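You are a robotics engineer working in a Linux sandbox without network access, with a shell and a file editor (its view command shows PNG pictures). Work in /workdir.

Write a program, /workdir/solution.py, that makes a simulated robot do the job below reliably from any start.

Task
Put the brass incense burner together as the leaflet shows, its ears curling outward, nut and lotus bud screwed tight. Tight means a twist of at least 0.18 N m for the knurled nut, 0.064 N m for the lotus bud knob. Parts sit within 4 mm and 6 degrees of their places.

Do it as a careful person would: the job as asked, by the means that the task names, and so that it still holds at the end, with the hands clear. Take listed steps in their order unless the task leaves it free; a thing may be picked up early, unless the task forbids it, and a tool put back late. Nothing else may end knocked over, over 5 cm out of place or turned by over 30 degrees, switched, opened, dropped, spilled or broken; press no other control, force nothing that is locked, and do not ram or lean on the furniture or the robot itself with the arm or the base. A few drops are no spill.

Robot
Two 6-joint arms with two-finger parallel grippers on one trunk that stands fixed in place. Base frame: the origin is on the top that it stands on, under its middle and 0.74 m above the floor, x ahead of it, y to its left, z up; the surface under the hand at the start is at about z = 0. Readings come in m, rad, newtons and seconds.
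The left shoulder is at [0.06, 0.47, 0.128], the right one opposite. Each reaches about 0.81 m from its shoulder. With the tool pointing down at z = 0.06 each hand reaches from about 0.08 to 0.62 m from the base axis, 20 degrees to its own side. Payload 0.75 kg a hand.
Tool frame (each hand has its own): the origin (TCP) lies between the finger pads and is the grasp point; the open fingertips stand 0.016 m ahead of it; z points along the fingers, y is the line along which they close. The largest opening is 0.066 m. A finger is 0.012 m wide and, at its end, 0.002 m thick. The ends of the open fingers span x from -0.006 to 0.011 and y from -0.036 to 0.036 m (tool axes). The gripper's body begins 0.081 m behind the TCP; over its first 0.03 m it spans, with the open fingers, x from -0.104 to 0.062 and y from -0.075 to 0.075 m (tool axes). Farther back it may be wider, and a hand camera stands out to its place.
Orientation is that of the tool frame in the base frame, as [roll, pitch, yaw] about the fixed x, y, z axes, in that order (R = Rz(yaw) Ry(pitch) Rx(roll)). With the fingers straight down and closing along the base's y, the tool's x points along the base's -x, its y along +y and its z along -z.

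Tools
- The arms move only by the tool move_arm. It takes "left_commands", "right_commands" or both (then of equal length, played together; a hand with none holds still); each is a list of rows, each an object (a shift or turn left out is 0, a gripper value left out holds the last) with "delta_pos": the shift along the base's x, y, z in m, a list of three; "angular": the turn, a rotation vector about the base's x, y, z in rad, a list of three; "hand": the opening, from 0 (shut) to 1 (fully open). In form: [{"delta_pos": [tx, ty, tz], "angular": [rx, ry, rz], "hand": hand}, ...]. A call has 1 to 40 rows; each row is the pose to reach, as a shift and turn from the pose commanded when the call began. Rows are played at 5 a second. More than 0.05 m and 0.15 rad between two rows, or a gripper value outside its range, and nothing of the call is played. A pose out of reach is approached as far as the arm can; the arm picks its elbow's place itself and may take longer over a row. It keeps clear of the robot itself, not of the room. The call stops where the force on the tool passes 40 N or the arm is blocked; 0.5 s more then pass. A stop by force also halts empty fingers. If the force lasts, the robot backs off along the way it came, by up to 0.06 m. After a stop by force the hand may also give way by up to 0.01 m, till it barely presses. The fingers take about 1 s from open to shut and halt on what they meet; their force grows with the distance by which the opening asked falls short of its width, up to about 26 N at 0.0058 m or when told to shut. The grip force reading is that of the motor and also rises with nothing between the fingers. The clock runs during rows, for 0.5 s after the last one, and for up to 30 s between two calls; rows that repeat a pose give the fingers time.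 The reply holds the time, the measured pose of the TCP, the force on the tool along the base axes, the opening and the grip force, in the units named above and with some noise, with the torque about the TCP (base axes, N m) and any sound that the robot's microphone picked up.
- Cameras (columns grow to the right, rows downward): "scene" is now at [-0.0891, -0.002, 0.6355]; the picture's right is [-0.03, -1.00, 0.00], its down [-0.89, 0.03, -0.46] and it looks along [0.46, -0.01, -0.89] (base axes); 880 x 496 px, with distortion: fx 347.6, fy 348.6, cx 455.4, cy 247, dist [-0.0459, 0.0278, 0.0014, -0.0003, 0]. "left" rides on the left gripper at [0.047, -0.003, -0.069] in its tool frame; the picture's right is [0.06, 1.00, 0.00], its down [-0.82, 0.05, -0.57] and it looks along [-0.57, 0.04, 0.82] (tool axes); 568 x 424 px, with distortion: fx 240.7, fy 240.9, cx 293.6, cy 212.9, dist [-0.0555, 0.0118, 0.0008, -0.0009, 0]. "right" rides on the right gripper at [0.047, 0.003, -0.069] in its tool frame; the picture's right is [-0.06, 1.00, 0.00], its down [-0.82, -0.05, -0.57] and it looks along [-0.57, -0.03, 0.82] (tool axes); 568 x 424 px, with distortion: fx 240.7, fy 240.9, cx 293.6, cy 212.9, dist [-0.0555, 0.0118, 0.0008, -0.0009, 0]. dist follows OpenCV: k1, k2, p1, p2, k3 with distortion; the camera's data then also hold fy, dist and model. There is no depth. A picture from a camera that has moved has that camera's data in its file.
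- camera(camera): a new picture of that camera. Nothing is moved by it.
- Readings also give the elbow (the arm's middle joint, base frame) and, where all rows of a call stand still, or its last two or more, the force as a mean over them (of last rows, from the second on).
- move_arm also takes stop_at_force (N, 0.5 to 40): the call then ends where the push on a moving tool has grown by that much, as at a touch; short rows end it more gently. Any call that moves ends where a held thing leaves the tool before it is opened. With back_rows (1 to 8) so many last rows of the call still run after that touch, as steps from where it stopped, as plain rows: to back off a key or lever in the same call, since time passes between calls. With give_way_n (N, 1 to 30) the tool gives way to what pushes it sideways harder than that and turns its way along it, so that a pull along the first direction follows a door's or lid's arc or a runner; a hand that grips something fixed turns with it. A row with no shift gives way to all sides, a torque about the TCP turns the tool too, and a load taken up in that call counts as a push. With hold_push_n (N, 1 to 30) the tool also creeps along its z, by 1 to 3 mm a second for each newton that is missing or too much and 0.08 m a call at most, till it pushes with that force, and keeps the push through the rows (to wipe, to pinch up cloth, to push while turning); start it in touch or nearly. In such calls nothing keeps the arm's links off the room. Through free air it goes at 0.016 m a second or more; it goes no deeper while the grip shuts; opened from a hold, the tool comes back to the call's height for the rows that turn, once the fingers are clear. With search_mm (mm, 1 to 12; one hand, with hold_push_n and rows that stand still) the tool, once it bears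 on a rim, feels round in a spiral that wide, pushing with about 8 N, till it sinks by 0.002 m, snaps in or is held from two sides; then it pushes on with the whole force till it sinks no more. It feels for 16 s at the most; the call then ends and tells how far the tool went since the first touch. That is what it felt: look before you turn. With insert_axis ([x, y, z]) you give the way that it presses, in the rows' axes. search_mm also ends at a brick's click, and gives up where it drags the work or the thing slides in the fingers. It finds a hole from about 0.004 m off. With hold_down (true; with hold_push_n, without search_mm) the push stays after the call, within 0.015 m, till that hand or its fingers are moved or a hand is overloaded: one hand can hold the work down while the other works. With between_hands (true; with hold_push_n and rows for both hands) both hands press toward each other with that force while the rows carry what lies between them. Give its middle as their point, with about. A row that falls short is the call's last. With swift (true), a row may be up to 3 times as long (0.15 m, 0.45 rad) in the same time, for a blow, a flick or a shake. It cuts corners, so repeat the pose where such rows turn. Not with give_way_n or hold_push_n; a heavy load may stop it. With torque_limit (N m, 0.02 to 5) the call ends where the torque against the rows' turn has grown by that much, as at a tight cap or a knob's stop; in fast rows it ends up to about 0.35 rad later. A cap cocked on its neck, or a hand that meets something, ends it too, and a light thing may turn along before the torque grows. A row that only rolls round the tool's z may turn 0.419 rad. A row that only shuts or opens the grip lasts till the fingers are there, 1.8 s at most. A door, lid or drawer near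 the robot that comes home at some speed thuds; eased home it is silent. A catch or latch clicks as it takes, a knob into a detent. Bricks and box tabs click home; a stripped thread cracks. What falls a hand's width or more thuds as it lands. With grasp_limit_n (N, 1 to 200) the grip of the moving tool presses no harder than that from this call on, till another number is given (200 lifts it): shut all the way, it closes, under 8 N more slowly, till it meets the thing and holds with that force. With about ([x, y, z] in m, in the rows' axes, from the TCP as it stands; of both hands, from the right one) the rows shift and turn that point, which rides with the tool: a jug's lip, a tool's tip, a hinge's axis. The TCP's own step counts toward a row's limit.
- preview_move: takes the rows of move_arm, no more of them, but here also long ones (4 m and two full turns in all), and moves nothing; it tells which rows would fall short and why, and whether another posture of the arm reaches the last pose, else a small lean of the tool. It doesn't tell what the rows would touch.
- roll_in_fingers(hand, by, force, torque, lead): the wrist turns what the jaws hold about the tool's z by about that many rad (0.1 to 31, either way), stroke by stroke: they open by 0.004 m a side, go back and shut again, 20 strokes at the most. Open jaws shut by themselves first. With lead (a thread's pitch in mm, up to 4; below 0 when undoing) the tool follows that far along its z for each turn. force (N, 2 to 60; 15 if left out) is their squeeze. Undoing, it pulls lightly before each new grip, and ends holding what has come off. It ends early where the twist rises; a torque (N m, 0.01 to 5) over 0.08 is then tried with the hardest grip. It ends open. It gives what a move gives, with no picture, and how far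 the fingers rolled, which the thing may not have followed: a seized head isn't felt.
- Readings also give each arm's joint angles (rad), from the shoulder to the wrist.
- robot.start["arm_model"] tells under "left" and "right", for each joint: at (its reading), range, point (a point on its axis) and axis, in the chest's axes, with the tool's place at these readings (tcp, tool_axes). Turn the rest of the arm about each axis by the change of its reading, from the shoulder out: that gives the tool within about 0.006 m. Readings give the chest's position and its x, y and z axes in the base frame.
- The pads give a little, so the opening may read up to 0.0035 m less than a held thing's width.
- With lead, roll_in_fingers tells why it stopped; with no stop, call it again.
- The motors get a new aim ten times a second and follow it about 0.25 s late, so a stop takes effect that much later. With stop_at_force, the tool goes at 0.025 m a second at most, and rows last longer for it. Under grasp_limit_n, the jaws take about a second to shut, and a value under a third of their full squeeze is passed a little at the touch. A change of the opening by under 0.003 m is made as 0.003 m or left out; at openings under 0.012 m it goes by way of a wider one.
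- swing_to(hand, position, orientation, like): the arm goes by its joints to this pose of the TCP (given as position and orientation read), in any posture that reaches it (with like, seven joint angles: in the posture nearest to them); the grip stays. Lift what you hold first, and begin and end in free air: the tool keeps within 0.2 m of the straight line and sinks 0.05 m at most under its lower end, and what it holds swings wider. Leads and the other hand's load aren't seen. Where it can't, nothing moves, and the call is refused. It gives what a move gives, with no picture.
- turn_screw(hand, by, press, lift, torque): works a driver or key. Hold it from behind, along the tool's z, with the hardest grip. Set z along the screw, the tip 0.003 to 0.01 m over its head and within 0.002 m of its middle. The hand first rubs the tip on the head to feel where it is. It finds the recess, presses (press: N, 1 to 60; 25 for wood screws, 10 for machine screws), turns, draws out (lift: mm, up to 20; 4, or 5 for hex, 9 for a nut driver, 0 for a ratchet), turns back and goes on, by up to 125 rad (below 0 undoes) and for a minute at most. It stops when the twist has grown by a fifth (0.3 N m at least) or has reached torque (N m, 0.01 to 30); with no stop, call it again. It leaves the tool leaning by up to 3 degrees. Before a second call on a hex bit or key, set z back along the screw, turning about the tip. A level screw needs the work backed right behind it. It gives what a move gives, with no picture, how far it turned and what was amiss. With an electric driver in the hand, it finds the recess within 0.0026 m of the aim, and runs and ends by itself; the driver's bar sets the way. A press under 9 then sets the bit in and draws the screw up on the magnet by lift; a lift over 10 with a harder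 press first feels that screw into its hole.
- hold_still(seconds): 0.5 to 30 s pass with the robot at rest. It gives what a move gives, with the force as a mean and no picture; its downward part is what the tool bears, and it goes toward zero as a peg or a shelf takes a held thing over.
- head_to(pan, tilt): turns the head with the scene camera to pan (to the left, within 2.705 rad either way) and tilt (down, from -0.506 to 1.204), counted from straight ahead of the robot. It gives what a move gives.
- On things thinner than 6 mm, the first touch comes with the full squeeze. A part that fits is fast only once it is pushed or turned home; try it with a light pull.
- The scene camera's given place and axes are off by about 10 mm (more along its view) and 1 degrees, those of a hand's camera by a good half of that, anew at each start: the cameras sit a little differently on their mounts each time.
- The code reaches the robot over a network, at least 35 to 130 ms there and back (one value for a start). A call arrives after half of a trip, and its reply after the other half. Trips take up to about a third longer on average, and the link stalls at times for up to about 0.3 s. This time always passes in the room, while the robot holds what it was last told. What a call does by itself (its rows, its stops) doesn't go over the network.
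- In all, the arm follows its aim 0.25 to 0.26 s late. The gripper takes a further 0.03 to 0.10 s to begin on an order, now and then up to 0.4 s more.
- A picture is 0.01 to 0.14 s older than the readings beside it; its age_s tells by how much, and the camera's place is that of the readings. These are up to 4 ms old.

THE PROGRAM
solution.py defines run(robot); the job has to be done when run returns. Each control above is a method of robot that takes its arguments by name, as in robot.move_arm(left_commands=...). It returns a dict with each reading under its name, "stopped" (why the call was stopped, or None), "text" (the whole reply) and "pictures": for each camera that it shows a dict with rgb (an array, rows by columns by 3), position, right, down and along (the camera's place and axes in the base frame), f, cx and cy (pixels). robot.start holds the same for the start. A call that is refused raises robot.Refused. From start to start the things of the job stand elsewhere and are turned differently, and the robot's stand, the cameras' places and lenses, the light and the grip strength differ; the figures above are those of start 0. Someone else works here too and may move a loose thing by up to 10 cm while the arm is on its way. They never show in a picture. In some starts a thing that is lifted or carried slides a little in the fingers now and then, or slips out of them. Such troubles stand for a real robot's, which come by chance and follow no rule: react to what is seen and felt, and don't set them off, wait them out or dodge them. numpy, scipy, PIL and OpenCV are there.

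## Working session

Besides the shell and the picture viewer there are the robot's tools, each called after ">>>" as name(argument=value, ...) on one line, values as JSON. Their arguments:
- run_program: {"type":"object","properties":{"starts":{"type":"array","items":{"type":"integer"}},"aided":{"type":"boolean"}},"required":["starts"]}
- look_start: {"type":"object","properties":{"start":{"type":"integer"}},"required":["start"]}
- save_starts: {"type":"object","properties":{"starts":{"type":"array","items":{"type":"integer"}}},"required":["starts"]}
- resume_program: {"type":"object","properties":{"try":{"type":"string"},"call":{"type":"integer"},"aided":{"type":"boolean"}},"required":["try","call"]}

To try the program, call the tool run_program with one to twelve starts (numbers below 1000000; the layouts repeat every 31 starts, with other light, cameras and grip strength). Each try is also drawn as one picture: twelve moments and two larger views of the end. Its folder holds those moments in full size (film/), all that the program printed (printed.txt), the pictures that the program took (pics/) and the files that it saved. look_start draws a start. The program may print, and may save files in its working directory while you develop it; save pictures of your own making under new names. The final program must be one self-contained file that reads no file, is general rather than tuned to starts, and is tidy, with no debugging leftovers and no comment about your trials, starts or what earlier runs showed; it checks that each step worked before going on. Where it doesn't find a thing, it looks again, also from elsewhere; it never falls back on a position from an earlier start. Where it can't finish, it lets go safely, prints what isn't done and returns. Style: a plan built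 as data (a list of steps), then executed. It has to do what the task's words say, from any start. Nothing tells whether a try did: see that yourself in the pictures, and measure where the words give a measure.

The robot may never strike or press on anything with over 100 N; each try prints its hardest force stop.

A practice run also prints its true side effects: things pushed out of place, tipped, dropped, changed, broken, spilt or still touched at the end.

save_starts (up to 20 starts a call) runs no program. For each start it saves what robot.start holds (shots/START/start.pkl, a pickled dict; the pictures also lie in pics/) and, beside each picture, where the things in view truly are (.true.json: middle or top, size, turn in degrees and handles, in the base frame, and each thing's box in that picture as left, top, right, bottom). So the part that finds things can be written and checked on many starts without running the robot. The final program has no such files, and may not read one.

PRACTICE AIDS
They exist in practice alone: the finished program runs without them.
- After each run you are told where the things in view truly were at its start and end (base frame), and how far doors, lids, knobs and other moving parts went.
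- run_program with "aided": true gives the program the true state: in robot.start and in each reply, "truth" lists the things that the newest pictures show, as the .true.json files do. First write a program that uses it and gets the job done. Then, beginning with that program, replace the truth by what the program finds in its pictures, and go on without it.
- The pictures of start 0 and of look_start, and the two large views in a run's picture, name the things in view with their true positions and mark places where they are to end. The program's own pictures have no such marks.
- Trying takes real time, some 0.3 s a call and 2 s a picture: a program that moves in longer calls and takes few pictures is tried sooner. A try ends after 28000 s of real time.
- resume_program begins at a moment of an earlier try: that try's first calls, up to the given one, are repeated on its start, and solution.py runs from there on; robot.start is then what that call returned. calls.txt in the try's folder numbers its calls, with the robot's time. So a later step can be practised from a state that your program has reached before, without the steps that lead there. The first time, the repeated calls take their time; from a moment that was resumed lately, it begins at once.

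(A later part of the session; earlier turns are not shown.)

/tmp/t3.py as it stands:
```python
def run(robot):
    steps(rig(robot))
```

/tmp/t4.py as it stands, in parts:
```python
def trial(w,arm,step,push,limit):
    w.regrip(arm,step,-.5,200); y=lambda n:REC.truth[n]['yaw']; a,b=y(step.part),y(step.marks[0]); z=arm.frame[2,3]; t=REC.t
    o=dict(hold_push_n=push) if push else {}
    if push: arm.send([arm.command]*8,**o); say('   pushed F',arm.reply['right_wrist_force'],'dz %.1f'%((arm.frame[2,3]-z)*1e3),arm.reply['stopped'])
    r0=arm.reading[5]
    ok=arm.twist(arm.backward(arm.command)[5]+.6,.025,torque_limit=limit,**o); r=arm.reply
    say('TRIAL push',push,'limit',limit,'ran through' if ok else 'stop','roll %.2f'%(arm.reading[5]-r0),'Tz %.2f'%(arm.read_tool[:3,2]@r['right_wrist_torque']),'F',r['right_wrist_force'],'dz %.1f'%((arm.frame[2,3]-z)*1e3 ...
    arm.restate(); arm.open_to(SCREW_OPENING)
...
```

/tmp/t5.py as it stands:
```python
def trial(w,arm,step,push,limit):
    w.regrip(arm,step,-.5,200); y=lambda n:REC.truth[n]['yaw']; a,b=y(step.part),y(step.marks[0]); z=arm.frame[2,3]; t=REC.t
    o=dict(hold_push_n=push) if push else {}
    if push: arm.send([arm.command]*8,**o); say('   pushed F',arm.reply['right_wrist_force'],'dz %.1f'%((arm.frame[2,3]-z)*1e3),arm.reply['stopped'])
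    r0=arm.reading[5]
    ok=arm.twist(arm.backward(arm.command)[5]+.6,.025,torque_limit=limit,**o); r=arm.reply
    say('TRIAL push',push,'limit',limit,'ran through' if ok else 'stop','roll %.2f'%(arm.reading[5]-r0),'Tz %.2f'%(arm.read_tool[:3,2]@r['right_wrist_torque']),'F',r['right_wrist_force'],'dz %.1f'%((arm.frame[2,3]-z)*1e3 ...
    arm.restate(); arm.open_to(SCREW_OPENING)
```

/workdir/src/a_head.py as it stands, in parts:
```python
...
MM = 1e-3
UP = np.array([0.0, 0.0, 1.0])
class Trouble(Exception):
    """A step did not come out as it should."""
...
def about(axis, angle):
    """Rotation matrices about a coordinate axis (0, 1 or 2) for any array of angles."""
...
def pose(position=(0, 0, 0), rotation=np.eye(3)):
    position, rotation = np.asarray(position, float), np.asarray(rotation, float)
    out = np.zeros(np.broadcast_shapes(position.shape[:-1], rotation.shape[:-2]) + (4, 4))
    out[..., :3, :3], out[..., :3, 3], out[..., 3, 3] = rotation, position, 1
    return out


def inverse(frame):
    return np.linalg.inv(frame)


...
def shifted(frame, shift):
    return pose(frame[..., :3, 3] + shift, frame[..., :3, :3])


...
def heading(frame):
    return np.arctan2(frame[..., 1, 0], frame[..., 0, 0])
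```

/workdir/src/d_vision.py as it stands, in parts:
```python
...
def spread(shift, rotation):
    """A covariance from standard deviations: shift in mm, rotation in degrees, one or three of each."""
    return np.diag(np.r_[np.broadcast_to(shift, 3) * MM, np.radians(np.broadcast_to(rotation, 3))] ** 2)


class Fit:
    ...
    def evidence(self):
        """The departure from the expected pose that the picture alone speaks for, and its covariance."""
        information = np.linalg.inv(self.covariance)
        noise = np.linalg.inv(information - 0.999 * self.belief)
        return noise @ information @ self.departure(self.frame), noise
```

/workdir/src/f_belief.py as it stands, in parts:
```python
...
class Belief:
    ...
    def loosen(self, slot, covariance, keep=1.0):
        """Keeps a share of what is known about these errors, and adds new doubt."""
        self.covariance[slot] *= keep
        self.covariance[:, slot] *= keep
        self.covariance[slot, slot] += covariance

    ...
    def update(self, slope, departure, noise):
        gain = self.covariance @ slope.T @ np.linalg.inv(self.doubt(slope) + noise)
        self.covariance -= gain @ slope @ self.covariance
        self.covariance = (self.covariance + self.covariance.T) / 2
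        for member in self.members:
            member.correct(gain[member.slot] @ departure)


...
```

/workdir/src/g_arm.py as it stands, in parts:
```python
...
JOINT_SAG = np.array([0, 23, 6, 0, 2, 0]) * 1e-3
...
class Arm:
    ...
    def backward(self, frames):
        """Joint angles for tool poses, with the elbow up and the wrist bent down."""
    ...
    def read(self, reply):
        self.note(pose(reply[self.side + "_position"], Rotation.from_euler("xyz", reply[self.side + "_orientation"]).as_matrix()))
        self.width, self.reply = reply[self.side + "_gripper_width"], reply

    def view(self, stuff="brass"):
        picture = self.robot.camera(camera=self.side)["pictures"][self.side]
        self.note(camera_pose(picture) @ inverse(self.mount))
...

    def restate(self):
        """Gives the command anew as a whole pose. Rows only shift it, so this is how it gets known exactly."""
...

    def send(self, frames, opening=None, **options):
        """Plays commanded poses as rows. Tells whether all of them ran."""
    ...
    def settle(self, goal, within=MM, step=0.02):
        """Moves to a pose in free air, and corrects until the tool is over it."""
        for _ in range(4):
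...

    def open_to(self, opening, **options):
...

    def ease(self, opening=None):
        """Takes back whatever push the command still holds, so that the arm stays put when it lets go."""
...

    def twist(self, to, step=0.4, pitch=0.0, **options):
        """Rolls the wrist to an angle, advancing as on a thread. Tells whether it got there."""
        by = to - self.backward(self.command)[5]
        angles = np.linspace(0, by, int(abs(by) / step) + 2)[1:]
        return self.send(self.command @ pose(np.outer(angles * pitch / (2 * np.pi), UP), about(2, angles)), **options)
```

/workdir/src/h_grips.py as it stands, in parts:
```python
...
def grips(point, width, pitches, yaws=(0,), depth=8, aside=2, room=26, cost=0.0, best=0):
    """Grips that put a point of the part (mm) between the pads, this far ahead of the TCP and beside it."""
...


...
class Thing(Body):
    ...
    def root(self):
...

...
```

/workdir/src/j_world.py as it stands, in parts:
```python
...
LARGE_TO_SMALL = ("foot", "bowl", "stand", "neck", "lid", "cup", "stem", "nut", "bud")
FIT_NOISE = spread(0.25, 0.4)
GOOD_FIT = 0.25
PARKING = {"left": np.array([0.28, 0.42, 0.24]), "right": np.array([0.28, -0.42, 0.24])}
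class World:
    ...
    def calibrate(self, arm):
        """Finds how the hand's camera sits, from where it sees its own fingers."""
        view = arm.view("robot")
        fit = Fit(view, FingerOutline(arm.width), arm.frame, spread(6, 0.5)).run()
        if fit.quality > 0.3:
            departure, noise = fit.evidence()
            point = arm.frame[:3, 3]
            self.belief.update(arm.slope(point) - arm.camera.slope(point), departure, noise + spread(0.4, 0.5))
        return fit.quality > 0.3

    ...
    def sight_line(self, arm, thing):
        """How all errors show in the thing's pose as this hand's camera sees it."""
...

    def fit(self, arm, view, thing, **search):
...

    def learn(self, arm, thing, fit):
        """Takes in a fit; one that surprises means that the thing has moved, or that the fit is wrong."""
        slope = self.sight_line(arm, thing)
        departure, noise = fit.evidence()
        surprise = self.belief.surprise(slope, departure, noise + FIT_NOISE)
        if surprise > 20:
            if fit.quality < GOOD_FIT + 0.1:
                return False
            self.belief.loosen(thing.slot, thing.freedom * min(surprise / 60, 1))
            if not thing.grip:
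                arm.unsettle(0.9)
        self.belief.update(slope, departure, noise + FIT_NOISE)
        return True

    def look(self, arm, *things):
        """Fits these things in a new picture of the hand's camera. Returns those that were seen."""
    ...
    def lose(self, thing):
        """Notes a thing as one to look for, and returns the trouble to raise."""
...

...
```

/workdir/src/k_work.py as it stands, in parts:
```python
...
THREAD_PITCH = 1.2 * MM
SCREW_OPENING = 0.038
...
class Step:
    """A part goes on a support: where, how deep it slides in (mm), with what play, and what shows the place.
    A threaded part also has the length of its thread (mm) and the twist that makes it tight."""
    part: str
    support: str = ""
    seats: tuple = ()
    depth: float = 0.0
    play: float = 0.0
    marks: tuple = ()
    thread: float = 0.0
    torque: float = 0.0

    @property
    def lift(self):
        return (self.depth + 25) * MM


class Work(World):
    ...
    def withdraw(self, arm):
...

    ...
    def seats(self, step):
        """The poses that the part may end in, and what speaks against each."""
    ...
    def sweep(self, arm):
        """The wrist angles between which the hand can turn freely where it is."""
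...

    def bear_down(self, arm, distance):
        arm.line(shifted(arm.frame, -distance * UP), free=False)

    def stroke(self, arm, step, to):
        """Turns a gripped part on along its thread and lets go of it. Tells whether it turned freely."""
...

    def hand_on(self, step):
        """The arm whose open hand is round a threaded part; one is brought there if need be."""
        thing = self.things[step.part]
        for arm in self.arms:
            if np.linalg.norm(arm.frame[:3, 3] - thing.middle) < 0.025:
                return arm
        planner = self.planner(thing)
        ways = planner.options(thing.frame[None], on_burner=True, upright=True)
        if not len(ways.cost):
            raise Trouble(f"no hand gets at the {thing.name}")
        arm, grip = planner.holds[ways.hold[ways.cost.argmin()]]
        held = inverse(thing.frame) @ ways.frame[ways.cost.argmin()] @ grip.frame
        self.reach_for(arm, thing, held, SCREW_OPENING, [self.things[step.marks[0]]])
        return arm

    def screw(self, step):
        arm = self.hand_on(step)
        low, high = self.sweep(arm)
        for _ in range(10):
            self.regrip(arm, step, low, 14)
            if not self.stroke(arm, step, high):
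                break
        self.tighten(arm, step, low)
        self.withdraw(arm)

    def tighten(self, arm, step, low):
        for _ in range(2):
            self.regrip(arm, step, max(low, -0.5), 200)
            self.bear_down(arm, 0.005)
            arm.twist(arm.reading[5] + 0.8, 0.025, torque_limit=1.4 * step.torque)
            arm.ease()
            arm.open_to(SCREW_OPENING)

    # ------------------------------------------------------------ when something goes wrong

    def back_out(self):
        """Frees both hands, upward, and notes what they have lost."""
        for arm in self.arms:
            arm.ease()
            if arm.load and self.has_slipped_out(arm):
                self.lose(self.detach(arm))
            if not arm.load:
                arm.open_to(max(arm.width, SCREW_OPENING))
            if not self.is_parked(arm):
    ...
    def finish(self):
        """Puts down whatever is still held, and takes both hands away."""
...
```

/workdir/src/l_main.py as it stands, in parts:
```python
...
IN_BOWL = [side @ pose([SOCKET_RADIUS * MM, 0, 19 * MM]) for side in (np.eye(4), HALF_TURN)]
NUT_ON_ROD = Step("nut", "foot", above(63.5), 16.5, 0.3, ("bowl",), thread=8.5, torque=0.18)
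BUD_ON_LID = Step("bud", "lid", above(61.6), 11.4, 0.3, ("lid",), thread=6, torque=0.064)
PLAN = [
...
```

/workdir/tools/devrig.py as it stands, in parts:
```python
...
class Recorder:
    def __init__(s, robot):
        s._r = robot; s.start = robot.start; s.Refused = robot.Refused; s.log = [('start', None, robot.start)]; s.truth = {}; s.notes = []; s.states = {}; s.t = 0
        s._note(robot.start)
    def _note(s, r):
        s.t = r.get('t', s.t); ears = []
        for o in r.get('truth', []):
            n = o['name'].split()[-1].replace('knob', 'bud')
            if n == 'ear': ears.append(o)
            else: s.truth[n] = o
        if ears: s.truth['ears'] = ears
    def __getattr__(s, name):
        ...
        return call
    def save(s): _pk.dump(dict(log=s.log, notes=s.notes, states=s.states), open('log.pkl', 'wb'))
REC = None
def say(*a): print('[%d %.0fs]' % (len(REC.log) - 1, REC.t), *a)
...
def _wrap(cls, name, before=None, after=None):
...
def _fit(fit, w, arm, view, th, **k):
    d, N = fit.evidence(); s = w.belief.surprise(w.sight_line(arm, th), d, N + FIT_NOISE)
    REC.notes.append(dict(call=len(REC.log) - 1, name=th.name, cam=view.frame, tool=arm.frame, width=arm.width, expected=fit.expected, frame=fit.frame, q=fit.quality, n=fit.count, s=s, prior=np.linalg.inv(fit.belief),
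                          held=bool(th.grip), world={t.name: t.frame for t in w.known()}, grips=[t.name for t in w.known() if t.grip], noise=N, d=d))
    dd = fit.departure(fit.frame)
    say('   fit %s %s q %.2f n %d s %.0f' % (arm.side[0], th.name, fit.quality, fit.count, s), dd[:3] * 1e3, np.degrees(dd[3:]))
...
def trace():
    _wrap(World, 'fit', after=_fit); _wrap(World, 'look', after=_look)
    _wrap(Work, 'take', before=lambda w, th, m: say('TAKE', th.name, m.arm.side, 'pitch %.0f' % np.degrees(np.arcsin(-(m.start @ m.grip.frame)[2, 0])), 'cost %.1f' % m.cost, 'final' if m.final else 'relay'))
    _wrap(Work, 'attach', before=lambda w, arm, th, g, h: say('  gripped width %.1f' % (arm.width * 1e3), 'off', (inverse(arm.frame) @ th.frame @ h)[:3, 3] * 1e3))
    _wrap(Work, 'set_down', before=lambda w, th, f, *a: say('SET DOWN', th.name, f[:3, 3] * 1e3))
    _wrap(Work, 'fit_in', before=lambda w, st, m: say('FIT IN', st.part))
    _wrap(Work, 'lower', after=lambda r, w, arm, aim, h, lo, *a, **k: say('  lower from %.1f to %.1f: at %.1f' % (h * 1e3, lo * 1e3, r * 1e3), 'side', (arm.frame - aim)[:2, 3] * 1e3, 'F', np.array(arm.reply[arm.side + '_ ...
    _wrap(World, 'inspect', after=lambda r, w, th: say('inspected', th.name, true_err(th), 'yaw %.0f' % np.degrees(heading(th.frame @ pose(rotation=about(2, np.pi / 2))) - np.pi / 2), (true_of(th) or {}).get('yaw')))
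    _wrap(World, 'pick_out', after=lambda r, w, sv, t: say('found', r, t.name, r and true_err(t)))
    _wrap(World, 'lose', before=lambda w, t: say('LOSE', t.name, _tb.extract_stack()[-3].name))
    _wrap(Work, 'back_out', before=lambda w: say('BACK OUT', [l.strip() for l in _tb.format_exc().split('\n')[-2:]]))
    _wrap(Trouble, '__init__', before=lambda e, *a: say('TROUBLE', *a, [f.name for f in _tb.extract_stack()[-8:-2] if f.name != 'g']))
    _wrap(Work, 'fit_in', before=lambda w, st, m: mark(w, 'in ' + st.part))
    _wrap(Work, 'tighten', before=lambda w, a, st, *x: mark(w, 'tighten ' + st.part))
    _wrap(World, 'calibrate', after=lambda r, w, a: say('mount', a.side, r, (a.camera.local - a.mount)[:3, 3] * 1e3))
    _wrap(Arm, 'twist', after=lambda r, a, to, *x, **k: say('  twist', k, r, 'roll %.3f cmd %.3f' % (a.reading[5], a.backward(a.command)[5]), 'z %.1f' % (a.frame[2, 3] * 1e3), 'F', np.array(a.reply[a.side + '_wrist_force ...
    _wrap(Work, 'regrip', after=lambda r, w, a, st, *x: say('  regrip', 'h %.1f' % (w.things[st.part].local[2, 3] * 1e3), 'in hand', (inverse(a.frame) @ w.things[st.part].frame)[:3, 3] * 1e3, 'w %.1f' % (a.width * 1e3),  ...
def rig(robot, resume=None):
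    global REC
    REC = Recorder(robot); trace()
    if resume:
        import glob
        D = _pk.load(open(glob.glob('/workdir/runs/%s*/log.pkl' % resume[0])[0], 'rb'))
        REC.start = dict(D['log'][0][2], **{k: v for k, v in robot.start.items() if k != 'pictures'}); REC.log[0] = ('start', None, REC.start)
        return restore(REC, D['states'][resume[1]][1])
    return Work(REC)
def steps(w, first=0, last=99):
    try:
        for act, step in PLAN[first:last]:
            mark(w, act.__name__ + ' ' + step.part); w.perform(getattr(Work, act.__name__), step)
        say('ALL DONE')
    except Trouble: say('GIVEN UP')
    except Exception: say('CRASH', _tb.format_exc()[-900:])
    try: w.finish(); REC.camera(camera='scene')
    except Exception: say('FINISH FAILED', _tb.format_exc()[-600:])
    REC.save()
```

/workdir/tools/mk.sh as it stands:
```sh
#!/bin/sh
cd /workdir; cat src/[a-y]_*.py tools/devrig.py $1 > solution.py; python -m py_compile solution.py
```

>>> resume_program(try="016_start0", call=552, aided=true)

```text
start 0: the program ran to its end; ended at 887 s after 81 calls; force stops 0; side effects: none; picture: runs/018_start0/film.png
truly, at the start (base frame, m): burner foot middle [0.181, -0.047, 0.04], turned 111.0 degrees; burner stem middle [0.399, -0.427, 0.018], turned 64.0 degrees; burner bowl middle [0.182, 0.143, 0.028], turned -93.0 degrees; burner ear middle [0.187, 0.3, 0.05], turned -102.0 degrees; burner ear middle [0.204, 0.377, 0.05], turned 78.0 degrees; burner neck middle [0.337, -0.226, 0.014], turned -102.0 degrees; copper ash cup middle [0.282, -0.368, 0.018], turned 109.0 degrees; burner lid middle [0.456, 0.251, 0.037], turned 105.0 degrees; knurled nut middle [0.108, -0.239, 0.013], turned -2.0 degrees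; lotus bud knob middle [0.424, 0.134, 0.013], turned -170.0 degrees; leaflet middle [0.58, -0.165, 0.133], turned -94.0 degrees; ear stand middle [0.195, 0.339, 0.014], turned -102.0 degrees
truly, at the end (base frame, m): burner foot middle [0.181, -0.047, 0.04], turned 110.0 degrees; burner bowl middle [0.181, -0.047, 0.088], turned -165.0 degrees; burner ear middle [0.263, -0.025, 0.122], turned 15.0 degrees; burner ear middle [0.1, -0.068, 0.122], turned -165.0 degrees; burner neck middle [0.183, -0.047, 0.123], turned -67.0 degrees; burner lid middle [0.184, -0.046, 0.156], turned -38.0 degrees; lotus bud knob middle [0.184, -0.046, 0.203], turned 19.0 degrees; ear stand middle [0.196, 0.337, 0.014], turned -100.0 degrees; leaflet middle [0.58, -0.165, 0.133], turned -94.0 degrees
-0.  -3.4]
[54 848s]    fit r bud q 0.56 n 124 s 4 [ 0.1  0.4 -0.8] [-0.5  0.1  2. ]
[54 848s]        lid err [-3.2  0.4  2.6] tilt 0 | bud err [-3.3 -0.2  0.7] tilt 0
[56 851s]   regrip h 60.6 in hand [ 0.8 -0.3 22.5] w 25.0 {'bud': (0.203, 27.0), 'lid': (0.156, -29.0), 'foot': (0.04, 110.0)}
[57 853s]    pushed F [1.7, 10.1, 14.5] dz -0.1 None
[58 857s] !! move_arm stopped in row 8 (right hand): the torque grew by the amount asked; the commanded pose is now the measured one []
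[59 858s]   twist {'torque_limit': 0.16, 'hold_push_n': 8} False roll -0.343 cmd -0.343 z 204.8 F [-1.3 -6.1 -0.5] Tz 0.02 w 25.0
[59 858s] TRIAL push 8 limit 0.16 stop roll 0.15 Tz 0.02 F [-1.3, -6.1, -0.5] dz -0.4 part -3.0 base -4.0 rel 57.0 6s
[62 860s]   twist {} True roll -0.491 cmd -0.500 z 205.0 F [1.5 2.  0.2] Tz 0.01 w 38.0
[63 860s]    fit r lid q 0.58 n 167 s 0 [-0.2  0.3 -0.4] [-0.   0.  -2.2]
[63 860s]    fit r bud q 0.60 n 141 s 4 [ 0.1 -0.3  0.8] [-0.4  0.1  2.8]
[63 860s]        lid err [-3.3  0.5  2.6] tilt 0 | bud err [-3.3 -0.1  1.3] tilt 0
[66 864s]   regrip h 61.3 in hand [ 0.6  1.1 24.7] w 25.5 {'bud': (0.203, 23.0), 'lid': (0.157, -33.0), 'foot': (0.04, 110.0)}
[67 866s]    pushed F [2.4, 12.0, 19.9] dz -0.3 None
[68 870s] !! move_arm stopped in row 9 (right hand): the torque grew by the amount asked; the commanded pose is now the measured one []
[69 871s]   twist {'torque_limit': 0.16, 'hold_push_n': 12} False roll -0.306 cmd -0.305 z 205.9 F [-1.1 -3.7  0.3] Tz 0.03 w 25.0
[69 871s] TRIAL push 12 limit 0.16 stop roll 0.19 Tz 0.03 F [-1.1, -3.7, 0.3] dz -2.1 part -1.0 base -1.0 rel 56.0 7s
[72 874s]   twist {} True roll -0.492 cmd -0.500 z 205.8 F [0.2 3.9 1.9] Tz 0.01 w 38.0
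[73 874s]    fit r lid q 0.56 n 167 s 1 [ 1.1  0.3 -0.1] [ 0.1 -0.3  3.5]
[73 874s]    fit r bud q 0.56 n 126 s 3 [ 0.1  0.1 -0.1] [-0.3  0.5 -1.2]
[73 874s]        lid err [-3.6  0.8  2.6] tilt 0 | bud err [-3.6  0.2  1.3] tilt 0
[76 877s]   regrip h 61.3 in hand [-0.8 -0.1 24.3] w 25.3 {'bud': (0.203, 22.0), 'lid': (0.156, -34.0), 'foot': (0.04, 110.0)}
[77 880s]    pushed F [1.9, 12.4, 19.4] dz -0.3 None
[78 885s] !! move_arm stopped in row 13 (right hand): the torque grew by the amount asked; the commanded pose is now the measured one []
[79 886s]   twist {'torque_limit': 0.2, 'hold_push_n': 12} False roll -0.234 cmd -0.230 z 204.9 F [-0.1 -1.9 -0.2] Tz 0.10 w 25.0
[79 886s] TRIAL push 12 limit 0.2 stop roll 0.26 Tz 0.10 F [-0.1, -1.9, -0.2] dz -2.7 part -3.0 base -4.0 rel 57.0 8s
```

```bash
cd /workdir; grep -v "fit r\|err \|twist {" runs/018_start0/printed.txt | cut -c1-170
cat /tmp/t5.py - > /tmp/t4.py <<'E'
def run(robot):
    w=rig(robot,('015','tighten nut')); step=NUT_ON_ROD; arm=w.arms[1]
    try:
        arm.read(robot.start); arm.sag=JOINT_SAG.copy(); arm.restate(); arm.open_to(SCREW_OPENING)
        for p,l in ((0,.15),(0,.2),(0,.25),(4,.25),(0,.3),(4,.3),(8,.3),(4,.36),(8,.42)): trial(w,arm,step,p,l)
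    except Exception: say(_tb.format_exc()[-600:])
    REC.save()
E
tools/mk.sh /tmp/t4.py
```

```text
[6 786s]   regrip h 61.1 in hand [-0.1  0.8 23.6] w 25.5 {'bud': (0.203, 78.0), 'lid': (0.157, 14.0), 'foot': (0.04, 110.0)}
[7 796s] TRIAL push 0 limit 0.07 ran through roll 0.59 Tz -0.09 F [-1.6, -1.9, 1.1] dz 0.6 part -33.0 base -33.0 rel 64.0 9s
[15 803s]   regrip h 61.2 in hand [ 0.6  0.3 23.8] w 25.5 {'bud': (0.203, 45.0), 'lid': (0.156, -19.0), 'foot': (0.04, 110.0)}
[16 806s]    pushed F [2.0, 13.2, 14.1] dz -0.1 None
[17 807s] !! move_arm stopped in row 3 (right hand): the torque grew by the amount asked; the commanded pose is now the measured one []
[18 808s] TRIAL push 4 limit 0.07 stop roll 0.02 Tz 0.09 F [-0.8, -2.7, 0.4] dz 0.1 part -1.0 base 0.0 rel 63.0 4s
[28 817s]   regrip h 61.4 in hand [-0.3 -0.5 23.3] w 25.5 {'bud': (0.203, 44.0), 'lid': (0.156, -19.0), 'foot': (0.04, 110.0)}
[29 819s]    pushed F [3.5, 6.7, 10.0] dz -0.1 None
[30 824s] !! move_arm stopped in row 11 (right hand): the torque grew by the amount asked; the commanded pose is now the measured one []
[31 824s] TRIAL push 4 limit 0.1 stop roll 0.22 Tz 0.01 F [-0.3, -2.3, -0.1] dz -0.1 part -12.0 base -6.0 rel 57.0 8s
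[37 830s]   regrip h 60.7 in hand [ 0.  -0.5 23.1] w 25.0 {'bud': (0.203, 32.0), 'lid': (0.156, -25.0), 'foot': (0.04, 110.0)}
[38 832s]    pushed F [2.0, 9.3, 14.0] dz -0.1 None
[39 834s] !! move_arm stopped in row 3 (right hand): the torque grew by the amount asked; the commanded pose is now the measured one []
[40 834s] TRIAL push 8 limit 0.1 stop roll 0.04 Tz 0.04 F [-1.1, -4.4, -0.2] dz -0.2 part -2.0 base -2.0 rel 57.0 4s
[47 841s]   regrip h 61.1 in hand [ 0.4 -0.3 23.4] w 25.0 {'bud': (0.203, 30.0), 'lid': (0.156, -27.0), 'foot': (0.04, 110.0)}
[48 843s]    pushed F [1.4, 7.5, 12.1] dz -0.1 None
[49 845s] !! move_arm stopped in row 4 (right hand): the torque grew by the amount asked; the commanded pose is now the measured one []
[50 846s] TRIAL push 8 limit 0.13 stop roll 0.06 Tz 0.00 F [-0.5, -3.3, -0.6] dz -0.1 part -3.0 base -2.0 rel 56.0 5s
[56 851s]   regrip h 60.6 in hand [ 0.8 -0.3 22.5] w 25.0 {'bud': (0.203, 27.0), 'lid': (0.156, -29.0), 'foot': (0.04, 110.0)}
[57 853s]    pushed F [1.7, 10.1, 14.5] dz -0.1 None
[58 857s] !! move_arm stopped in row 8 (right hand): the torque grew by the amount asked; the commanded pose is now the measured one []
[59 858s] TRIAL push 8 limit 0.16 stop roll 0.15 Tz 0.02 F [-1.3, -6.1, -0.5] dz -0.4 part -3.0 base -4.0 rel 57.0 6s
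[66 864s]   regrip h 61.3 in hand [ 0.6  1.1 24.7] w 25.5 {'bud': (0.203, 23.0), 'lid': (0.157, -33.0), 'foot': (0.04, 110.0)}
[67 866s]    pushed F [2.4, 12.0, 19.9] dz -0.3 None
[68 870s] !! move_arm stopped in row 9 (right hand): the torque grew by the amount asked; the commanded pose is now the measured one []
[69 871s] TRIAL push 12 limit 0.16 stop roll 0.19 Tz 0.03 F [-1.1, -3.7, 0.3] dz -2.1 part -1.0 base -1.0 rel 56.0 7s
[76 877s]   regrip h 61.3 in hand [-0.8 -0.1 24.3] w 25.3 {'bud': (0.203, 22.0), 'lid': (0.156, -34.0), 'foot': (0.04, 110.0)}
[77 880s]    pushed F [1.9, 12.4, 19.4] dz -0.3 None
[78 885s] !! move_arm stopped in row 13 (right hand): the torque grew by the amount asked; the commanded pose is now the measured one []
[79 886s] TRIAL push 12 limit 0.2 stop roll 0.26 Tz 0.10 F [-0.1, -1.9, -0.2] dz -2.7 part -3.0 base -4.0 rel 57.0 8s
```

>>> resume_program(try="015_start0", call=221, aided=true)

```text
start 0: the program ran to its end; ended at 420 s after 81 calls; force stops 0; side effects: none; picture: runs/019_start0/film.png
truly, at the start (base frame, m): burner foot middle [0.181, -0.047, 0.04], turned 111.0 degrees; burner stem middle [0.399, -0.427, 0.018], turned 64.0 degrees; burner bowl middle [0.182, 0.143, 0.028], turned -93.0 degrees; burner ear middle [0.187, 0.3, 0.05], turned -102.0 degrees; burner ear middle [0.204, 0.377, 0.05], turned 78.0 degrees; burner neck middle [0.337, -0.226, 0.014], turned -102.0 degrees; copper ash cup middle [0.282, -0.368, 0.018], turned 109.0 degrees; burner lid middle [0.456, 0.251, 0.037], turned 105.0 degrees; knurled nut middle [0.108, -0.239, 0.013], turned -2.0 degrees; lotus bud knob middle [0.424, 0.134, 0.013], turned -170.0 degrees; leaflet middle [0.58, -0.165, 0.133], turned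 -94.0 degrees; ear stand middle [0.195, 0.339, 0.014], turned -102.0 degrees
truly, at the end (base frame, m): burner foot middle [0.181, -0.046, 0.04], turned 110.0 degrees; burner bowl middle [0.181, -0.045, 0.088], turned -165.0 degrees; burner ear middle [0.187, 0.3, 0.05], turned -102.0 degrees; burner ear middle [0.204, 0.377, 0.05], turned 78.0 degrees; burner neck middle [0.337, -0.226, 0.014], turned -102.0 degrees; copper ash cup middle [0.282, -0.368, 0.018], turned 109.0 degrees; burner lid middle [0.456, 0.251, 0.037], turned 105.0 degrees; knurled nut middle [0.181, -0.046, 0.083], turned -93.0 degrees; lotus bud knob middle [0.424, 0.134, 0.013], turned -170.0 degrees; ear stand middle [0.195, 0.339, 0.014], turned -102.0 degrees; leaflet middle [0.58, -0.165, 0.133], turned -94.0 degrees
st {} True roll -0.496 cmd -0.500 z 97.3 F [1.7 6.8 1.4] Tz 0.02 w 38.0
[56 383s]    fit r bowl q 0.61 n 479 s 0 [-0.   0.  -0.2] [ 0.1  0.1 -0.1]
[56 383s]    fit r nut q 0.53 n 135 s 3 [-0.  -0.5 -0. ] [-0.3 -0.2 -0. ]
[56 383s]        bowl err [-0.2  3.5 -0. ] tilt 0 | nut err [ 0.1  3.3 -0.6] tilt 0
[58 386s]   regrip h 62.9 in hand [ 0.1 -0.7 34.7] w 25.0 {'nut': (0.083, -89.0), 'bowl': (0.088, -164.0), 'foot': (0.04, 111.0)}
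[59 388s]    pushed F [-0.3, 1.2, 10.1] dz -0.0 None
[60 390s] !! move_arm stopped in row 4 (right hand): the torque grew by the amount asked; the commanded pose is now the measured one []
[61 391s]   twist {'torque_limit': 0.3, 'hold_push_n': 8} False roll -0.439 cmd -0.439 z 97.3 F [0.8 0.4 0.6] Tz 0.04 w 25.0
[61 391s] TRIAL push 8 limit 0.3 stop roll 0.06 Tz 0.04 F [0.8, 0.4, 0.6] dz -0.3 part 0.0 base 0.0 rel 75.0 5s
[64 394s]   twist {} True roll -0.494 cmd -0.500 z 97.6 F [-0.8 -2.9 -1.8] Tz 0.01 w 38.0
[65 394s]    fit r bowl q 0.60 n 477 s 0 [0.1 0.3 0.2] [ 0.2  0.1 -0.1]
[65 394s]    fit r nut q 0.54 n 135 s 3 [-0.  -0.6  0.1] [-0.3  0.1  0. ]
[65 394s]        bowl err [-0.1  3.5 -0. ] tilt 0 | nut err [ 0.2  3.3 -0.6] tilt 0
[67 397s]   regrip h 62.9 in hand [ 0.6 -0.7 34.8] w 25.0 {'nut': (0.083, -89.0), 'bowl': (0.088, -164.0), 'foot': (0.04, 111.0)}
[68 399s]    pushed F [-1.5, -4.4, 4.0] dz -0.0 None
[69 401s] !! move_arm stopped in row 5 (right hand): the torque grew by the amount asked; the commanded pose is now the measured one []
[70 402s]   twist {'torque_limit': 0.36, 'hold_push_n': 4} False roll -0.427 cmd -0.427 z 97.6 F [ 1.  -0.2 -0.1] Tz 0.03 w 25.0
[70 402s] TRIAL push 4 limit 0.36 stop roll 0.07 Tz 0.03 F [1.0, -0.2, -0.1] dz -0.1 part -1.0 base 0.0 rel 74.0 5s
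[73 404s]   twist {} True roll -0.498 cmd -0.500 z 98.0 F [ 0.5  1.1 -1.6] Tz -0.03 w 38.0
[74 404s]    fit r bowl q 0.61 n 477 s 0 [0.1 0.4 0. ] [ 0.1  0.1 -0.1]
[74 404s]    fit r nut q 0.50 n 135 s 3 [-0.1 -0.6  0.2] [-0.3 -0.2 -0. ]
[74 404s]        bowl err [-0.1  3.7 -0. ] tilt 0 | nut err [ 0.2  3.5 -0.5] tilt 0
[77 408s]   regrip h 63.0 in hand [-0.6 -0.9 34.9] w 25.0 {'nut': (0.083, -90.0), 'bowl': (0.088, -164.0), 'foot': (0.04, 111.0)}
[78 410s]    pushed F [0.5, 1.6, 10.2] dz -0.0 None
[79 418s]   twist {'torque_limit': 0.42, 'hold_push_n': 8} True roll 0.069 cmd 0.083 z 95.7 F [ 1.   5.1 13.8] Tz -0.21 w 25.0
[79 418s] TRIAL push 8 limit 0.42 ran through roll 0.58 Tz -0.21 F [1.0, 5.1, 13.8] dz -2.2 part -3.0 base -1.0 rel 72.0 10s
```

```bash
cd /workdir; grep -v "fit r\|err \|twist {" runs/019_start0/printed.txt | cut -c1-170
```

```text
[7 335s]   regrip h 63.4 in hand [ 1.  -1.3 33.7] w 25.0 {'nut': (0.083, -88.0), 'bowl': (0.088, -164.0), 'foot': (0.04, 111.0)}
[8 336s] !! move_arm stopped in row 3 (right hand): the torque grew by the amount asked; the commanded pose is now the measured one []
[9 337s] TRIAL push 0 limit 0.15 stop roll 0.02 Tz 0.20 F [0.8, -1.5, -0.7] dz -0.0 part 0.0 base 0.0 rel 76.0 2s
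[15 342s]   regrip h 63.0 in hand [ 0.8 -0.8 34.7] w 25.0 {'nut': (0.083, -88.0), 'bowl': (0.088, -164.0), 'foot': (0.04, 111.0)}
[16 343s] !! move_arm stopped in row 3 (right hand): the torque grew by the amount asked; the commanded pose is now the measured one []
[17 344s] TRIAL push 0 limit 0.2 stop roll 0.02 Tz 0.21 F [-1.6, -4.0, 0.6] dz -0.0 part 0.0 base 0.0 rel 76.0 2s
[24 350s]   regrip h 63.0 in hand [-0.9 -0.8 32.9] w 25.0 {'nut': (0.083, -88.0), 'bowl': (0.088, -164.0), 'foot': (0.04, 111.0)}
[25 352s] !! move_arm stopped in row 3 (right hand): the torque grew by the amount asked; the commanded pose is now the measured one []
[26 352s] TRIAL push 0 limit 0.25 stop roll 0.02 Tz 0.09 F [0.4, -0.8, 0.0] dz -0.0 part 0.0 base 0.0 rel 76.0 2s
[32 358s]   regrip h 63.0 in hand [-1.1 -0.9 33.5] w 25.0 {'nut': (0.083, -88.0), 'bowl': (0.088, -164.0), 'foot': (0.04, 111.0)}
[33 360s]    pushed F [0.3, -1.3, 5.7] dz -0.1 None
[34 362s] !! move_arm stopped in row 3 (right hand): the torque grew by the amount asked; the commanded pose is now the measured one []
[35 362s] TRIAL push 4 limit 0.25 stop roll 0.03 Tz -0.03 F [1.1, -1.1, -0.1] dz -0.2 part -1.0 base 0.0 rel 75.0 4s
[41 368s]   regrip h 62.8 in hand [-0.9 -1.  34.2] w 25.0 {'nut': (0.083, -89.0), 'bowl': (0.088, -164.0), 'foot': (0.04, 111.0)}
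[42 369s] !! move_arm stopped in row 4 (right hand): the torque grew by the amount asked; the commanded pose is now the measured one []
[43 370s] TRIAL push 0 limit 0.3 stop roll 0.04 Tz 0.07 F [0.9, -1.3, 0.0] dz -0.0 part 0.0 base 0.0 rel 75.0 2s
[49 376s]   regrip h 62.9 in hand [-0.7 -0.8 34.2] w 25.0 {'nut': (0.083, -89.0), 'bowl': (0.088, -164.0), 'foot': (0.04, 111.0)}
[50 378s]    pushed F [0.6, 1.3, 6.6] dz -0.0 None
[51 380s] !! move_arm stopped in row 4 (right hand): the torque grew by the amount asked; the commanded pose is now the measured one []
[52 381s] TRIAL push 4 limit 0.3 stop roll 0.05 Tz 0.03 F [0.7, -0.8, -0.2] dz -0.0 part 0.0 base 0.0 rel 75.0 5s
[58 386s]   regrip h 62.9 in hand [ 0.1 -0.7 34.7] w 25.0 {'nut': (0.083, -89.0), 'bowl': (0.088, -164.0), 'foot': (0.04, 111.0)}
[59 388s]    pushed F [-0.3, 1.2, 10.1] dz -0.0 None
[60 390s] !! move_arm stopped in row 4 (right hand): the torque grew by the amount asked; the commanded pose is now the measured one []
[61 391s] TRIAL push 8 limit 0.3 stop roll 0.06 Tz 0.04 F [0.8, 0.4, 0.6] dz -0.3 part 0.0 base 0.0 rel 75.0 5s
[67 397s]   regrip h 62.9 in hand [ 0.6 -0.7 34.8] w 25.0 {'nut': (0.083, -89.0), 'bowl': (0.088, -164.0), 'foot': (0.04, 111.0)}
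[68 399s]    pushed F [-1.5, -4.4, 4.0] dz -0.0 None
[69 401s] !! move_arm stopped in row 5 (right hand): the torque grew by the amount asked; the commanded pose is now the measured one []
[70 402s] TRIAL push 4 limit 0.36 stop roll 0.07 Tz 0.03 F [1.0, -0.2, -0.1] dz -0.1 part -1.0 base 0.0 rel 74.0 5s
[77 408s]   regrip h 63.0 in hand [-0.6 -0.9 34.9] w 25.0 {'nut': (0.083, -90.0), 'bowl': (0.088, -164.0), 'foot': (0.04, 111.0)}
[78 410s]    pushed F [0.5, 1.6, 10.2] dz -0.0 None
[79 418s] TRIAL push 8 limit 0.42 ran through roll 0.58 Tz -0.21 F [1.0, 5.1, 13.8] dz -2.2 part -3.0 base -1.0 rel 72.0 10s
```

```bash
cd /workdir
cat > tools/ed.py <<'E'
def sub(f,a,b):
    f='/workdir/'+f; s=open(f).read(); assert s.count(a)==1,(f,a,s.count(a)); open(f,'w').write(s.replace(a,b))
def cut(f,a,b,new):
    f='/workdir/'+f; s=open(f).read(); assert s.count(a)==1,(f,a,s.count(a)); i=s.index(a); j=s.index(b,i+1) if b else len(s); open(f,'w').write(s[:i]+new+s[j:])
A,B,C,V,S,F,G,H,P,J,K,L=['src/'+n+'.py' for n in 'a_head b_shapes c_parts d_vision e_survey f_belief g_arm h_grips i_plan j_world k_work l_main'.split()]; DEV='tools/devrig.py'
E
cd tools; python - <<'E'
from ed import *
cut(G,"    def twist(self",None,'''    def twist(self, to, step=0.4, **options):
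        """Rolls the wrist to an angle. Tells whether it got there."""
        by = to - self.backward(self.command)[5]
        return self.send(self.command @ pose(rotation=about(2, np.linspace(0, by, int(abs(by) / step) + 2)[1:])), **options)
''')
cut(K,"    def bear_down(","    def hand_on(",'''    def stroke(self, arm, step, to, push=3, **options):
        """Presses on a gripped part, turns it along its thread and lets go. Tells whether it met the torque limit."""
        thing, start = self.things[step.part], arm.reading[5]
        arm.send([arm.command] * (2 + push), hold_push_n=push)
        arm.twist(to, hold_push_n=push, **options)
        met = "torque" in (arm.reply["stopped"] or "")
        thing.local = shifted(thing.local, -THREAD_PITCH * UP * (arm.reading[5] - start) / (2 * np.pi))
        arm.restate()
        arm.open_to(SCREW_OPENING)
        return met

    def regrip(self, arm, step, angle, squeeze):
        """Turns the open hand back, looks, and takes the part again. Returns how far it still stands out."""
        thing, marks = self.things[step.part], [self.things[name] for name in step.marks]
        arm.twist(angle)
        self.belief.loosen(thing.root.slot, spread([1, 1, 0], [0, 0, 5]))
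        self.belief.loosen(thing.slot, spread([0, 0, 0.7], 0))
        self.look(arm, *marks, thing)
        tool = thing.parent.frame @ pose(thing.local[:3, 3]) @ thing.kind.grips[0].frame
        tool = tool @ pose(rotation=about(2, heading(inverse(tool) @ arm.frame)))
        if np.linalg.norm((arm.frame - tool)[:3, 3] * [1, 1, 0.4]) > 1.2 * MM:
            arm.settle(tool, 1.2 * MM)
            arm.ease()
        arm.open_to(0, grasp_limit_n=squeeze)
        if abs(arm.width - thing.kind.grips[0].width) > 0.005:
            thing.seated = False
            raise self.lose(thing)
        return (thing.local - step.seats[0])[2, 3]

''')
cut(K,"    def screw(self","    # ------------------------------------------------------------ when",'''    def screw(self, step):
        """Runs a part down its thread with a light grip, then tightens it."""
        arm = self.hand_on(step)
        low, high = self.sweep(arm)
        spare = 2
        for _ in range(24):
            gap_left = self.regrip(arm, step, low, 16)
            met = self.stroke(arm, step, high, torque_limit=step.running_limit)
            spare -= gap_left < 0.7 * MM
            if met and gap_left < 2.5 * MM or spare < 0:
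                break
        else:
            raise Trouble(f"the {step.part} does not run down its thread")
        self.tighten(arm, step, max(low, min(high - 0.9, -0.5)))
        self.withdraw(arm)

    def tighten(self, arm, step, angle):
        """Twists with the hardest grip, pressing so that what lies below holds still, till the twist is met twice."""
        met = 0
        for share in (1, 1, 0.9, 0.8, 0.7, 0.7):
            self.regrip(arm, step, angle, 200)
            met += self.stroke(arm, step, angle + 0.8, step.push, step=0.025, torque_limit=share * (1.5 * step.torque + 0.05))
            if met == 2:
                break
        if not met:
            raise Trouble(f"the {step.part} does not get tight")

''')
sub(K,"def stroke(self, arm, step, to, push=3, **options):","def stroke(self, arm, step, to, push=3, row=0.4, limit=None):")
sub(K,"arm.twist(to, hold_push_n=push, **options)","arm.twist(to, row, hold_push_n=push, torque_limit=limit or 0.04 + 0.4 * step.torque)")
sub(K,"self.stroke(arm, step, high, torque_limit=step.running_limit)","self.stroke(arm, step, high)")
sub(K,"step.push, step=0.025, torque_limit=share","step.push, 0.025, share")
sub(K,"    torque: float = 0.0\n","    torque: float = 0.0\n    push: int = 0\n")
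sub(K,"has the length of its thread (mm) and the twist that makes it tight.","has the length of its thread (mm), the twist that makes it tight, and the push (N)\n    that keeps its support from turning along.")
sub(L,"thread=8.5, torque=0.18","thread=8.5, torque=0.18, push=3")
sub(L,"thread=6, torque=0.064","thread=7, torque=0.064, push=9")
sub(J,"FIT_NOISE = spread(0.25, 0.4)\n","")
sub(J,'''    def learn(self, arm, thing, fit):''','''    def evidence(self, thing, fit):
        """A fit's departure and its noise; the model's own faults show most in distance, and in a small part's tilt."""
        departure, noise = fit.evidence()
        sight = np.r_[thing.middle - fit.view.eye, 0, 0, 0]
        size = np.linalg.norm(thing.shape.corners - thing.shape.middle, axis=1).max()
        return departure, noise + spread(0.25, 0.04 / size) + 0.008 ** 2 * np.outer(sight, sight)

    def learn(self, arm, thing, fit):''')
sub(J,'''        departure, noise = fit.evidence()
        surprise = self.belief.surprise(slope, departure, noise + FIT_NOISE)''','''        departure, noise = self.evidence(thing, fit)
        surprise = self.belief.surprise(slope, departure, noise)''')
sub(J,"self.belief.update(slope, departure, noise + FIT_NOISE)","self.belief.update(slope, departure, noise)")
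sub(DEV,"d, N = fit.evidence(); s = w.belief.surprise(w.sight_line(arm, th), d, N + FIT_NOISE)","d, N = w.evidence(th, fit); s = w.belief.surprise(w.sight_line(arm, th), d, N)")
sub(DEV,"say('BACK OUT', [l.strip() for l in _tb.format_exc().split('\\n')[-2:]])","say('BACK OUT')")
sub(DEV,"    try: w.finish()","    if not isinstance(getattr(w,'x',0),str): say('TRUTH', {n: (o['centre'], o['tilt']) for n, o in REC.truth.items() if n != 'ears'}) if 0 else 0\n    try: w.finish()")
sub(DEV,"    if not isinstance(getattr(w,'x',0),str): say('TRUTH', {n: (o['centre'], o['tilt']) for n, o in REC.truth.items() if n != 'ears'}) if 0 else 0\n","")
# note teleports and falls in the truth
sub(DEV,"            else: s.truth[n] = o\n","""            else:
                old = s.truth.get(n); s.truth[n] = o
                if old and n not in s.held and np.linalg.norm(np.subtract(old['centre'], o['centre'])) > .012: say('JUMP', n, old['centre'], o['centre'], 'tilt', o['tilt'])
""")
sub(DEV,"s.states = {}; s.t = 0","s.states = {}; s.t = 0; s.held = set()")
sub(DEV,"    _wrap(Work, 'set_down', before","    _wrap(Work, 'attach', after=lambda r, w, a, th, *x: setattr(REC, 'held', {th.name}))\n    _wrap(Work, 'set_down', before")
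sub(DEV,"def steps(w, first=0, last=99):\n","def steps(w, first=0, last=99):\n    _wrap(Work, 'finish', before=lambda w: REC.save())\n")
sub(DEV,"'log.pkl', 'wb'))","'log.pkl', 'wb')); print('\\n' * 3 + ' ' * 2000)")
E
cd ..; tools/mk.sh /tmp/t3.py
```

```text
(no output)
```

>>> run_program(starts=[1,2,3,4], aided=true)

```text
start 1: the program ran to its end; ended at 685 s after 480 calls; force stops 0; side effects: none; picture: runs/020_start1/film.png
truly, at the start (base frame, m): burner foot middle [0.229, 0.051, 0.04], turned 95.0 degrees; burner stem middle [0.338, 0.167, 0.018], turned -99.0 degrees; burner bowl middle [0.233, -0.147, 0.028], turned 43.0 degrees; burner ear middle [0.348, -0.319, 0.05], turned 109.0 degrees; burner ear middle [0.373, -0.393, 0.05], turned -71.0 degrees; burner neck middle [0.046, 0.211, 0.014], turned -107.0 degrees; copper ash cup middle [0.285, 0.342, 0.018], turned 11.0 degrees; burner lid middle [0.077, -0.137, 0.037], turned 78.0 degrees; knurled nut middle [0.17, 0.173, 0.013], turned -153.0 degrees; lotus bud knob middle [0.356, 0.084, 0.013], turned -64.0 degrees; ear stand middle [0.36, -0.356, 0.014], turned 109.0 degrees
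truly, at the end (base frame, m): burner foot middle [0.229, 0.051, 0.04], turned 94.0 degrees; burner bowl middle [0.229, 0.051, 0.088], turned -8.0 degrees; burner ear middle [0.146, 0.063, 0.122], turned 172.0 degrees; burner ear middle [0.311, 0.038, 0.122], turned -8.0 degrees; burner neck middle [0.229, 0.051, 0.123], turned -89.0 degrees; burner lid middle [0.229, 0.051, 0.156], turned 69.0 degrees; lotus bud knob middle [0.039, 0.047, 0.013], turned -125.0 degrees; ear stand middle [0.359, -0.357, 0.014], turned 110.0 degrees
                                                                                                                                                                                                                                                                                                                                                                                                                                                                                           
[473 679s] BACK OUT

start 2: the program ran to its end; ended at 416 s after 255 calls; force stops 0; side effects: none; picture: runs/020_start2/film.png
truly, at the start (base frame, m): burner foot middle [0.213, 0.104, 0.04], turned 106.0 degrees; burner stem middle [0.315, 0.308, 0.018], turned -140.0 degrees; burner bowl middle [0.131, -0.112, 0.028], turned 88.0 degrees; burner ear middle [0.294, -0.246, 0.05], turned 76.0 degrees; burner ear middle [0.274, -0.322, 0.05], turned -104.0 degrees; burner neck middle [0.039, 0.148, 0.014], turned 99.0 degrees; copper ash cup middle [0.172, 0.353, 0.018], turned 72.0 degrees; burner lid middle [0.059, -0.269, 0.037], turned 159.0 degrees; knurled nut middle [0.032, 0.343, 0.013], turned 111.0 degrees; lotus bud knob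 middle [0.303, -0.045, 0.013], turned 133.0 degrees; ear stand middle [0.284, -0.284, 0.014], turned 76.0 degrees
truly, at the end (base frame, m): burner foot middle [0.176, 0.001, 0.04], turned 101.0 degrees; burner bowl middle [0.176, 0.001, 0.088], turned -52.0 degrees; burner ear middle [0.294, -0.246, 0.05], turned 76.0 degrees; burner ear middle [0.274, -0.322, 0.05], turned -104.0 degrees; burner neck middle [0.039, 0.148, 0.014], turned 99.0 degrees; copper ash cup middle [0.172, 0.353, 0.018], turned 72.0 degrees; burner lid middle [0.059, -0.269, 0.037], turned 159.0 degrees; knurled nut middle [0.333, -0.003, 0.02], turned 47.0 degrees; lotus bud knob middle [0.303, -0.045, 0.013], turned 133.0 degrees; ear stand middle [0.284, -0.284, 0.014], turned 76.0 degrees
                                                                                                                                                                                                                                                                                                                                                                                                                                                                                           
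[246 399s] BACK OUT

start 3: the program ran to its end; ended at 925 s after 615 calls; force stops 1, the hardest at 51 N; side effects: none; picture: runs/020_start3/film.png
truly, at the start (base frame, m): burner foot middle [0.289, -0.048, 0.04], turned -96.0 degrees; burner stem middle [0.147, -0.097, 0.018], turned 158.0 degrees; burner bowl middle [0.141, 0.132, 0.028], turned -12.0 degrees; burner ear middle [0.308, 0.164, 0.05], turned -91.0 degrees; burner ear middle [0.31, 0.242, 0.05], turned 89.0 degrees; burner neck middle [0.34, -0.337, 0.014], turned 34.0 degrees; copper ash cup middle [0.154, -0.32, 0.018], turned 57.0 degrees; burner lid middle [0.424, 0.198, 0.037], turned -75.0 degrees; knurled nut middle [0.18, 0.016, 0.013], turned -65.0 degrees; lotus bud knob middle [0.067, -0.129, 0.013], turned 6.0 degrees; ear stand middle [0.309, 0.203, 0.014], turned -91.0 degrees; leaflet middle [0.592, -0.152, 0.133], turned -92.0 degrees
truly, at the end (base frame, m): burner foot middle [0.288, -0.048, 0.04], turned -96.0 degrees; burner bowl middle [0.289, -0.048, 0.088], turned 74.0 degrees; burner ear middle [0.313, 0.033, 0.122], turned 74.0 degrees; burner ear middle [0.266, -0.128, 0.122], turned -106.0 degrees; burner neck middle [0.29, -0.048, 0.123], turned 66.0 degrees; burner lid middle [0.29, -0.048, 0.156], turned 110.0 degrees; lotus bud knob middle [0.29, -0.048, 0.203], turned 124.0 degrees; ear stand middle [0.309, 0.204, 0.014], turned -90.0 degrees
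                                                                                                                                                                                                                                                                                                                                                                                                                                                                                           
[606 912s] BACK OUT

start 4: the program ran to its end; ended at 993 s after 618 calls; force stops 0; side effects: none; picture: runs/020_start4/film.png
truly, at the start (base frame, m): burner foot middle [0.156, -0.043, 0.04], turned 47.0 degrees; burner stem middle [0.012, -0.318, 0.018], turned 128.0 degrees; burner bowl middle [0.168, 0.193, 0.028], turned 14.0 degrees; burner ear middle [0.2, 0.319, 0.05], turned -87.0 degrees; burner ear middle [0.196, 0.396, 0.05], turned 93.0 degrees; burner neck middle [0.331, -0.198, 0.014], turned -76.0 degrees; copper ash cup middle [0.199, -0.208, 0.018], turned 45.0 degrees; burner lid middle [0.353, 0.228, 0.037], turned -60.0 degrees; knurled nut middle [0.33, 0.016, 0.013], turned 35.0 degrees; lotus bud knob middle [0.301, -0.299, 0.013], turned -126.0 degrees; leaflet middle [0.552, 0.082, 0.133], turned -88.0 degrees; ear stand middle [0.198, 0.357, 0.014], turned -87.0 degrees
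truly, at the end (base frame, m): burner foot middle [0.156, -0.042, 0.04], turned 47.0 degrees; burner bowl middle [0.156, -0.042, 0.088], turned 62.0 degrees; burner ear middle [0.196, 0.032, 0.122], turned 62.0 degrees; burner ear middle [0.116, -0.116, 0.122], turned -118.0 degrees; burner neck middle [0.156, -0.041, 0.123], turned -35.0 degrees; burner lid middle [0.157, -0.04, 0.156], turned -68.0 degrees; lotus bud knob middle [0.157, -0.04, 0.203], turned 174.0 degrees; ear stand middle [0.198, 0.357, 0.014], turned -85.0 degrees
                                                                                                                                                                                                                                                                                                                                                                                                                                                                                           
[609 979s] BACK OUT
```

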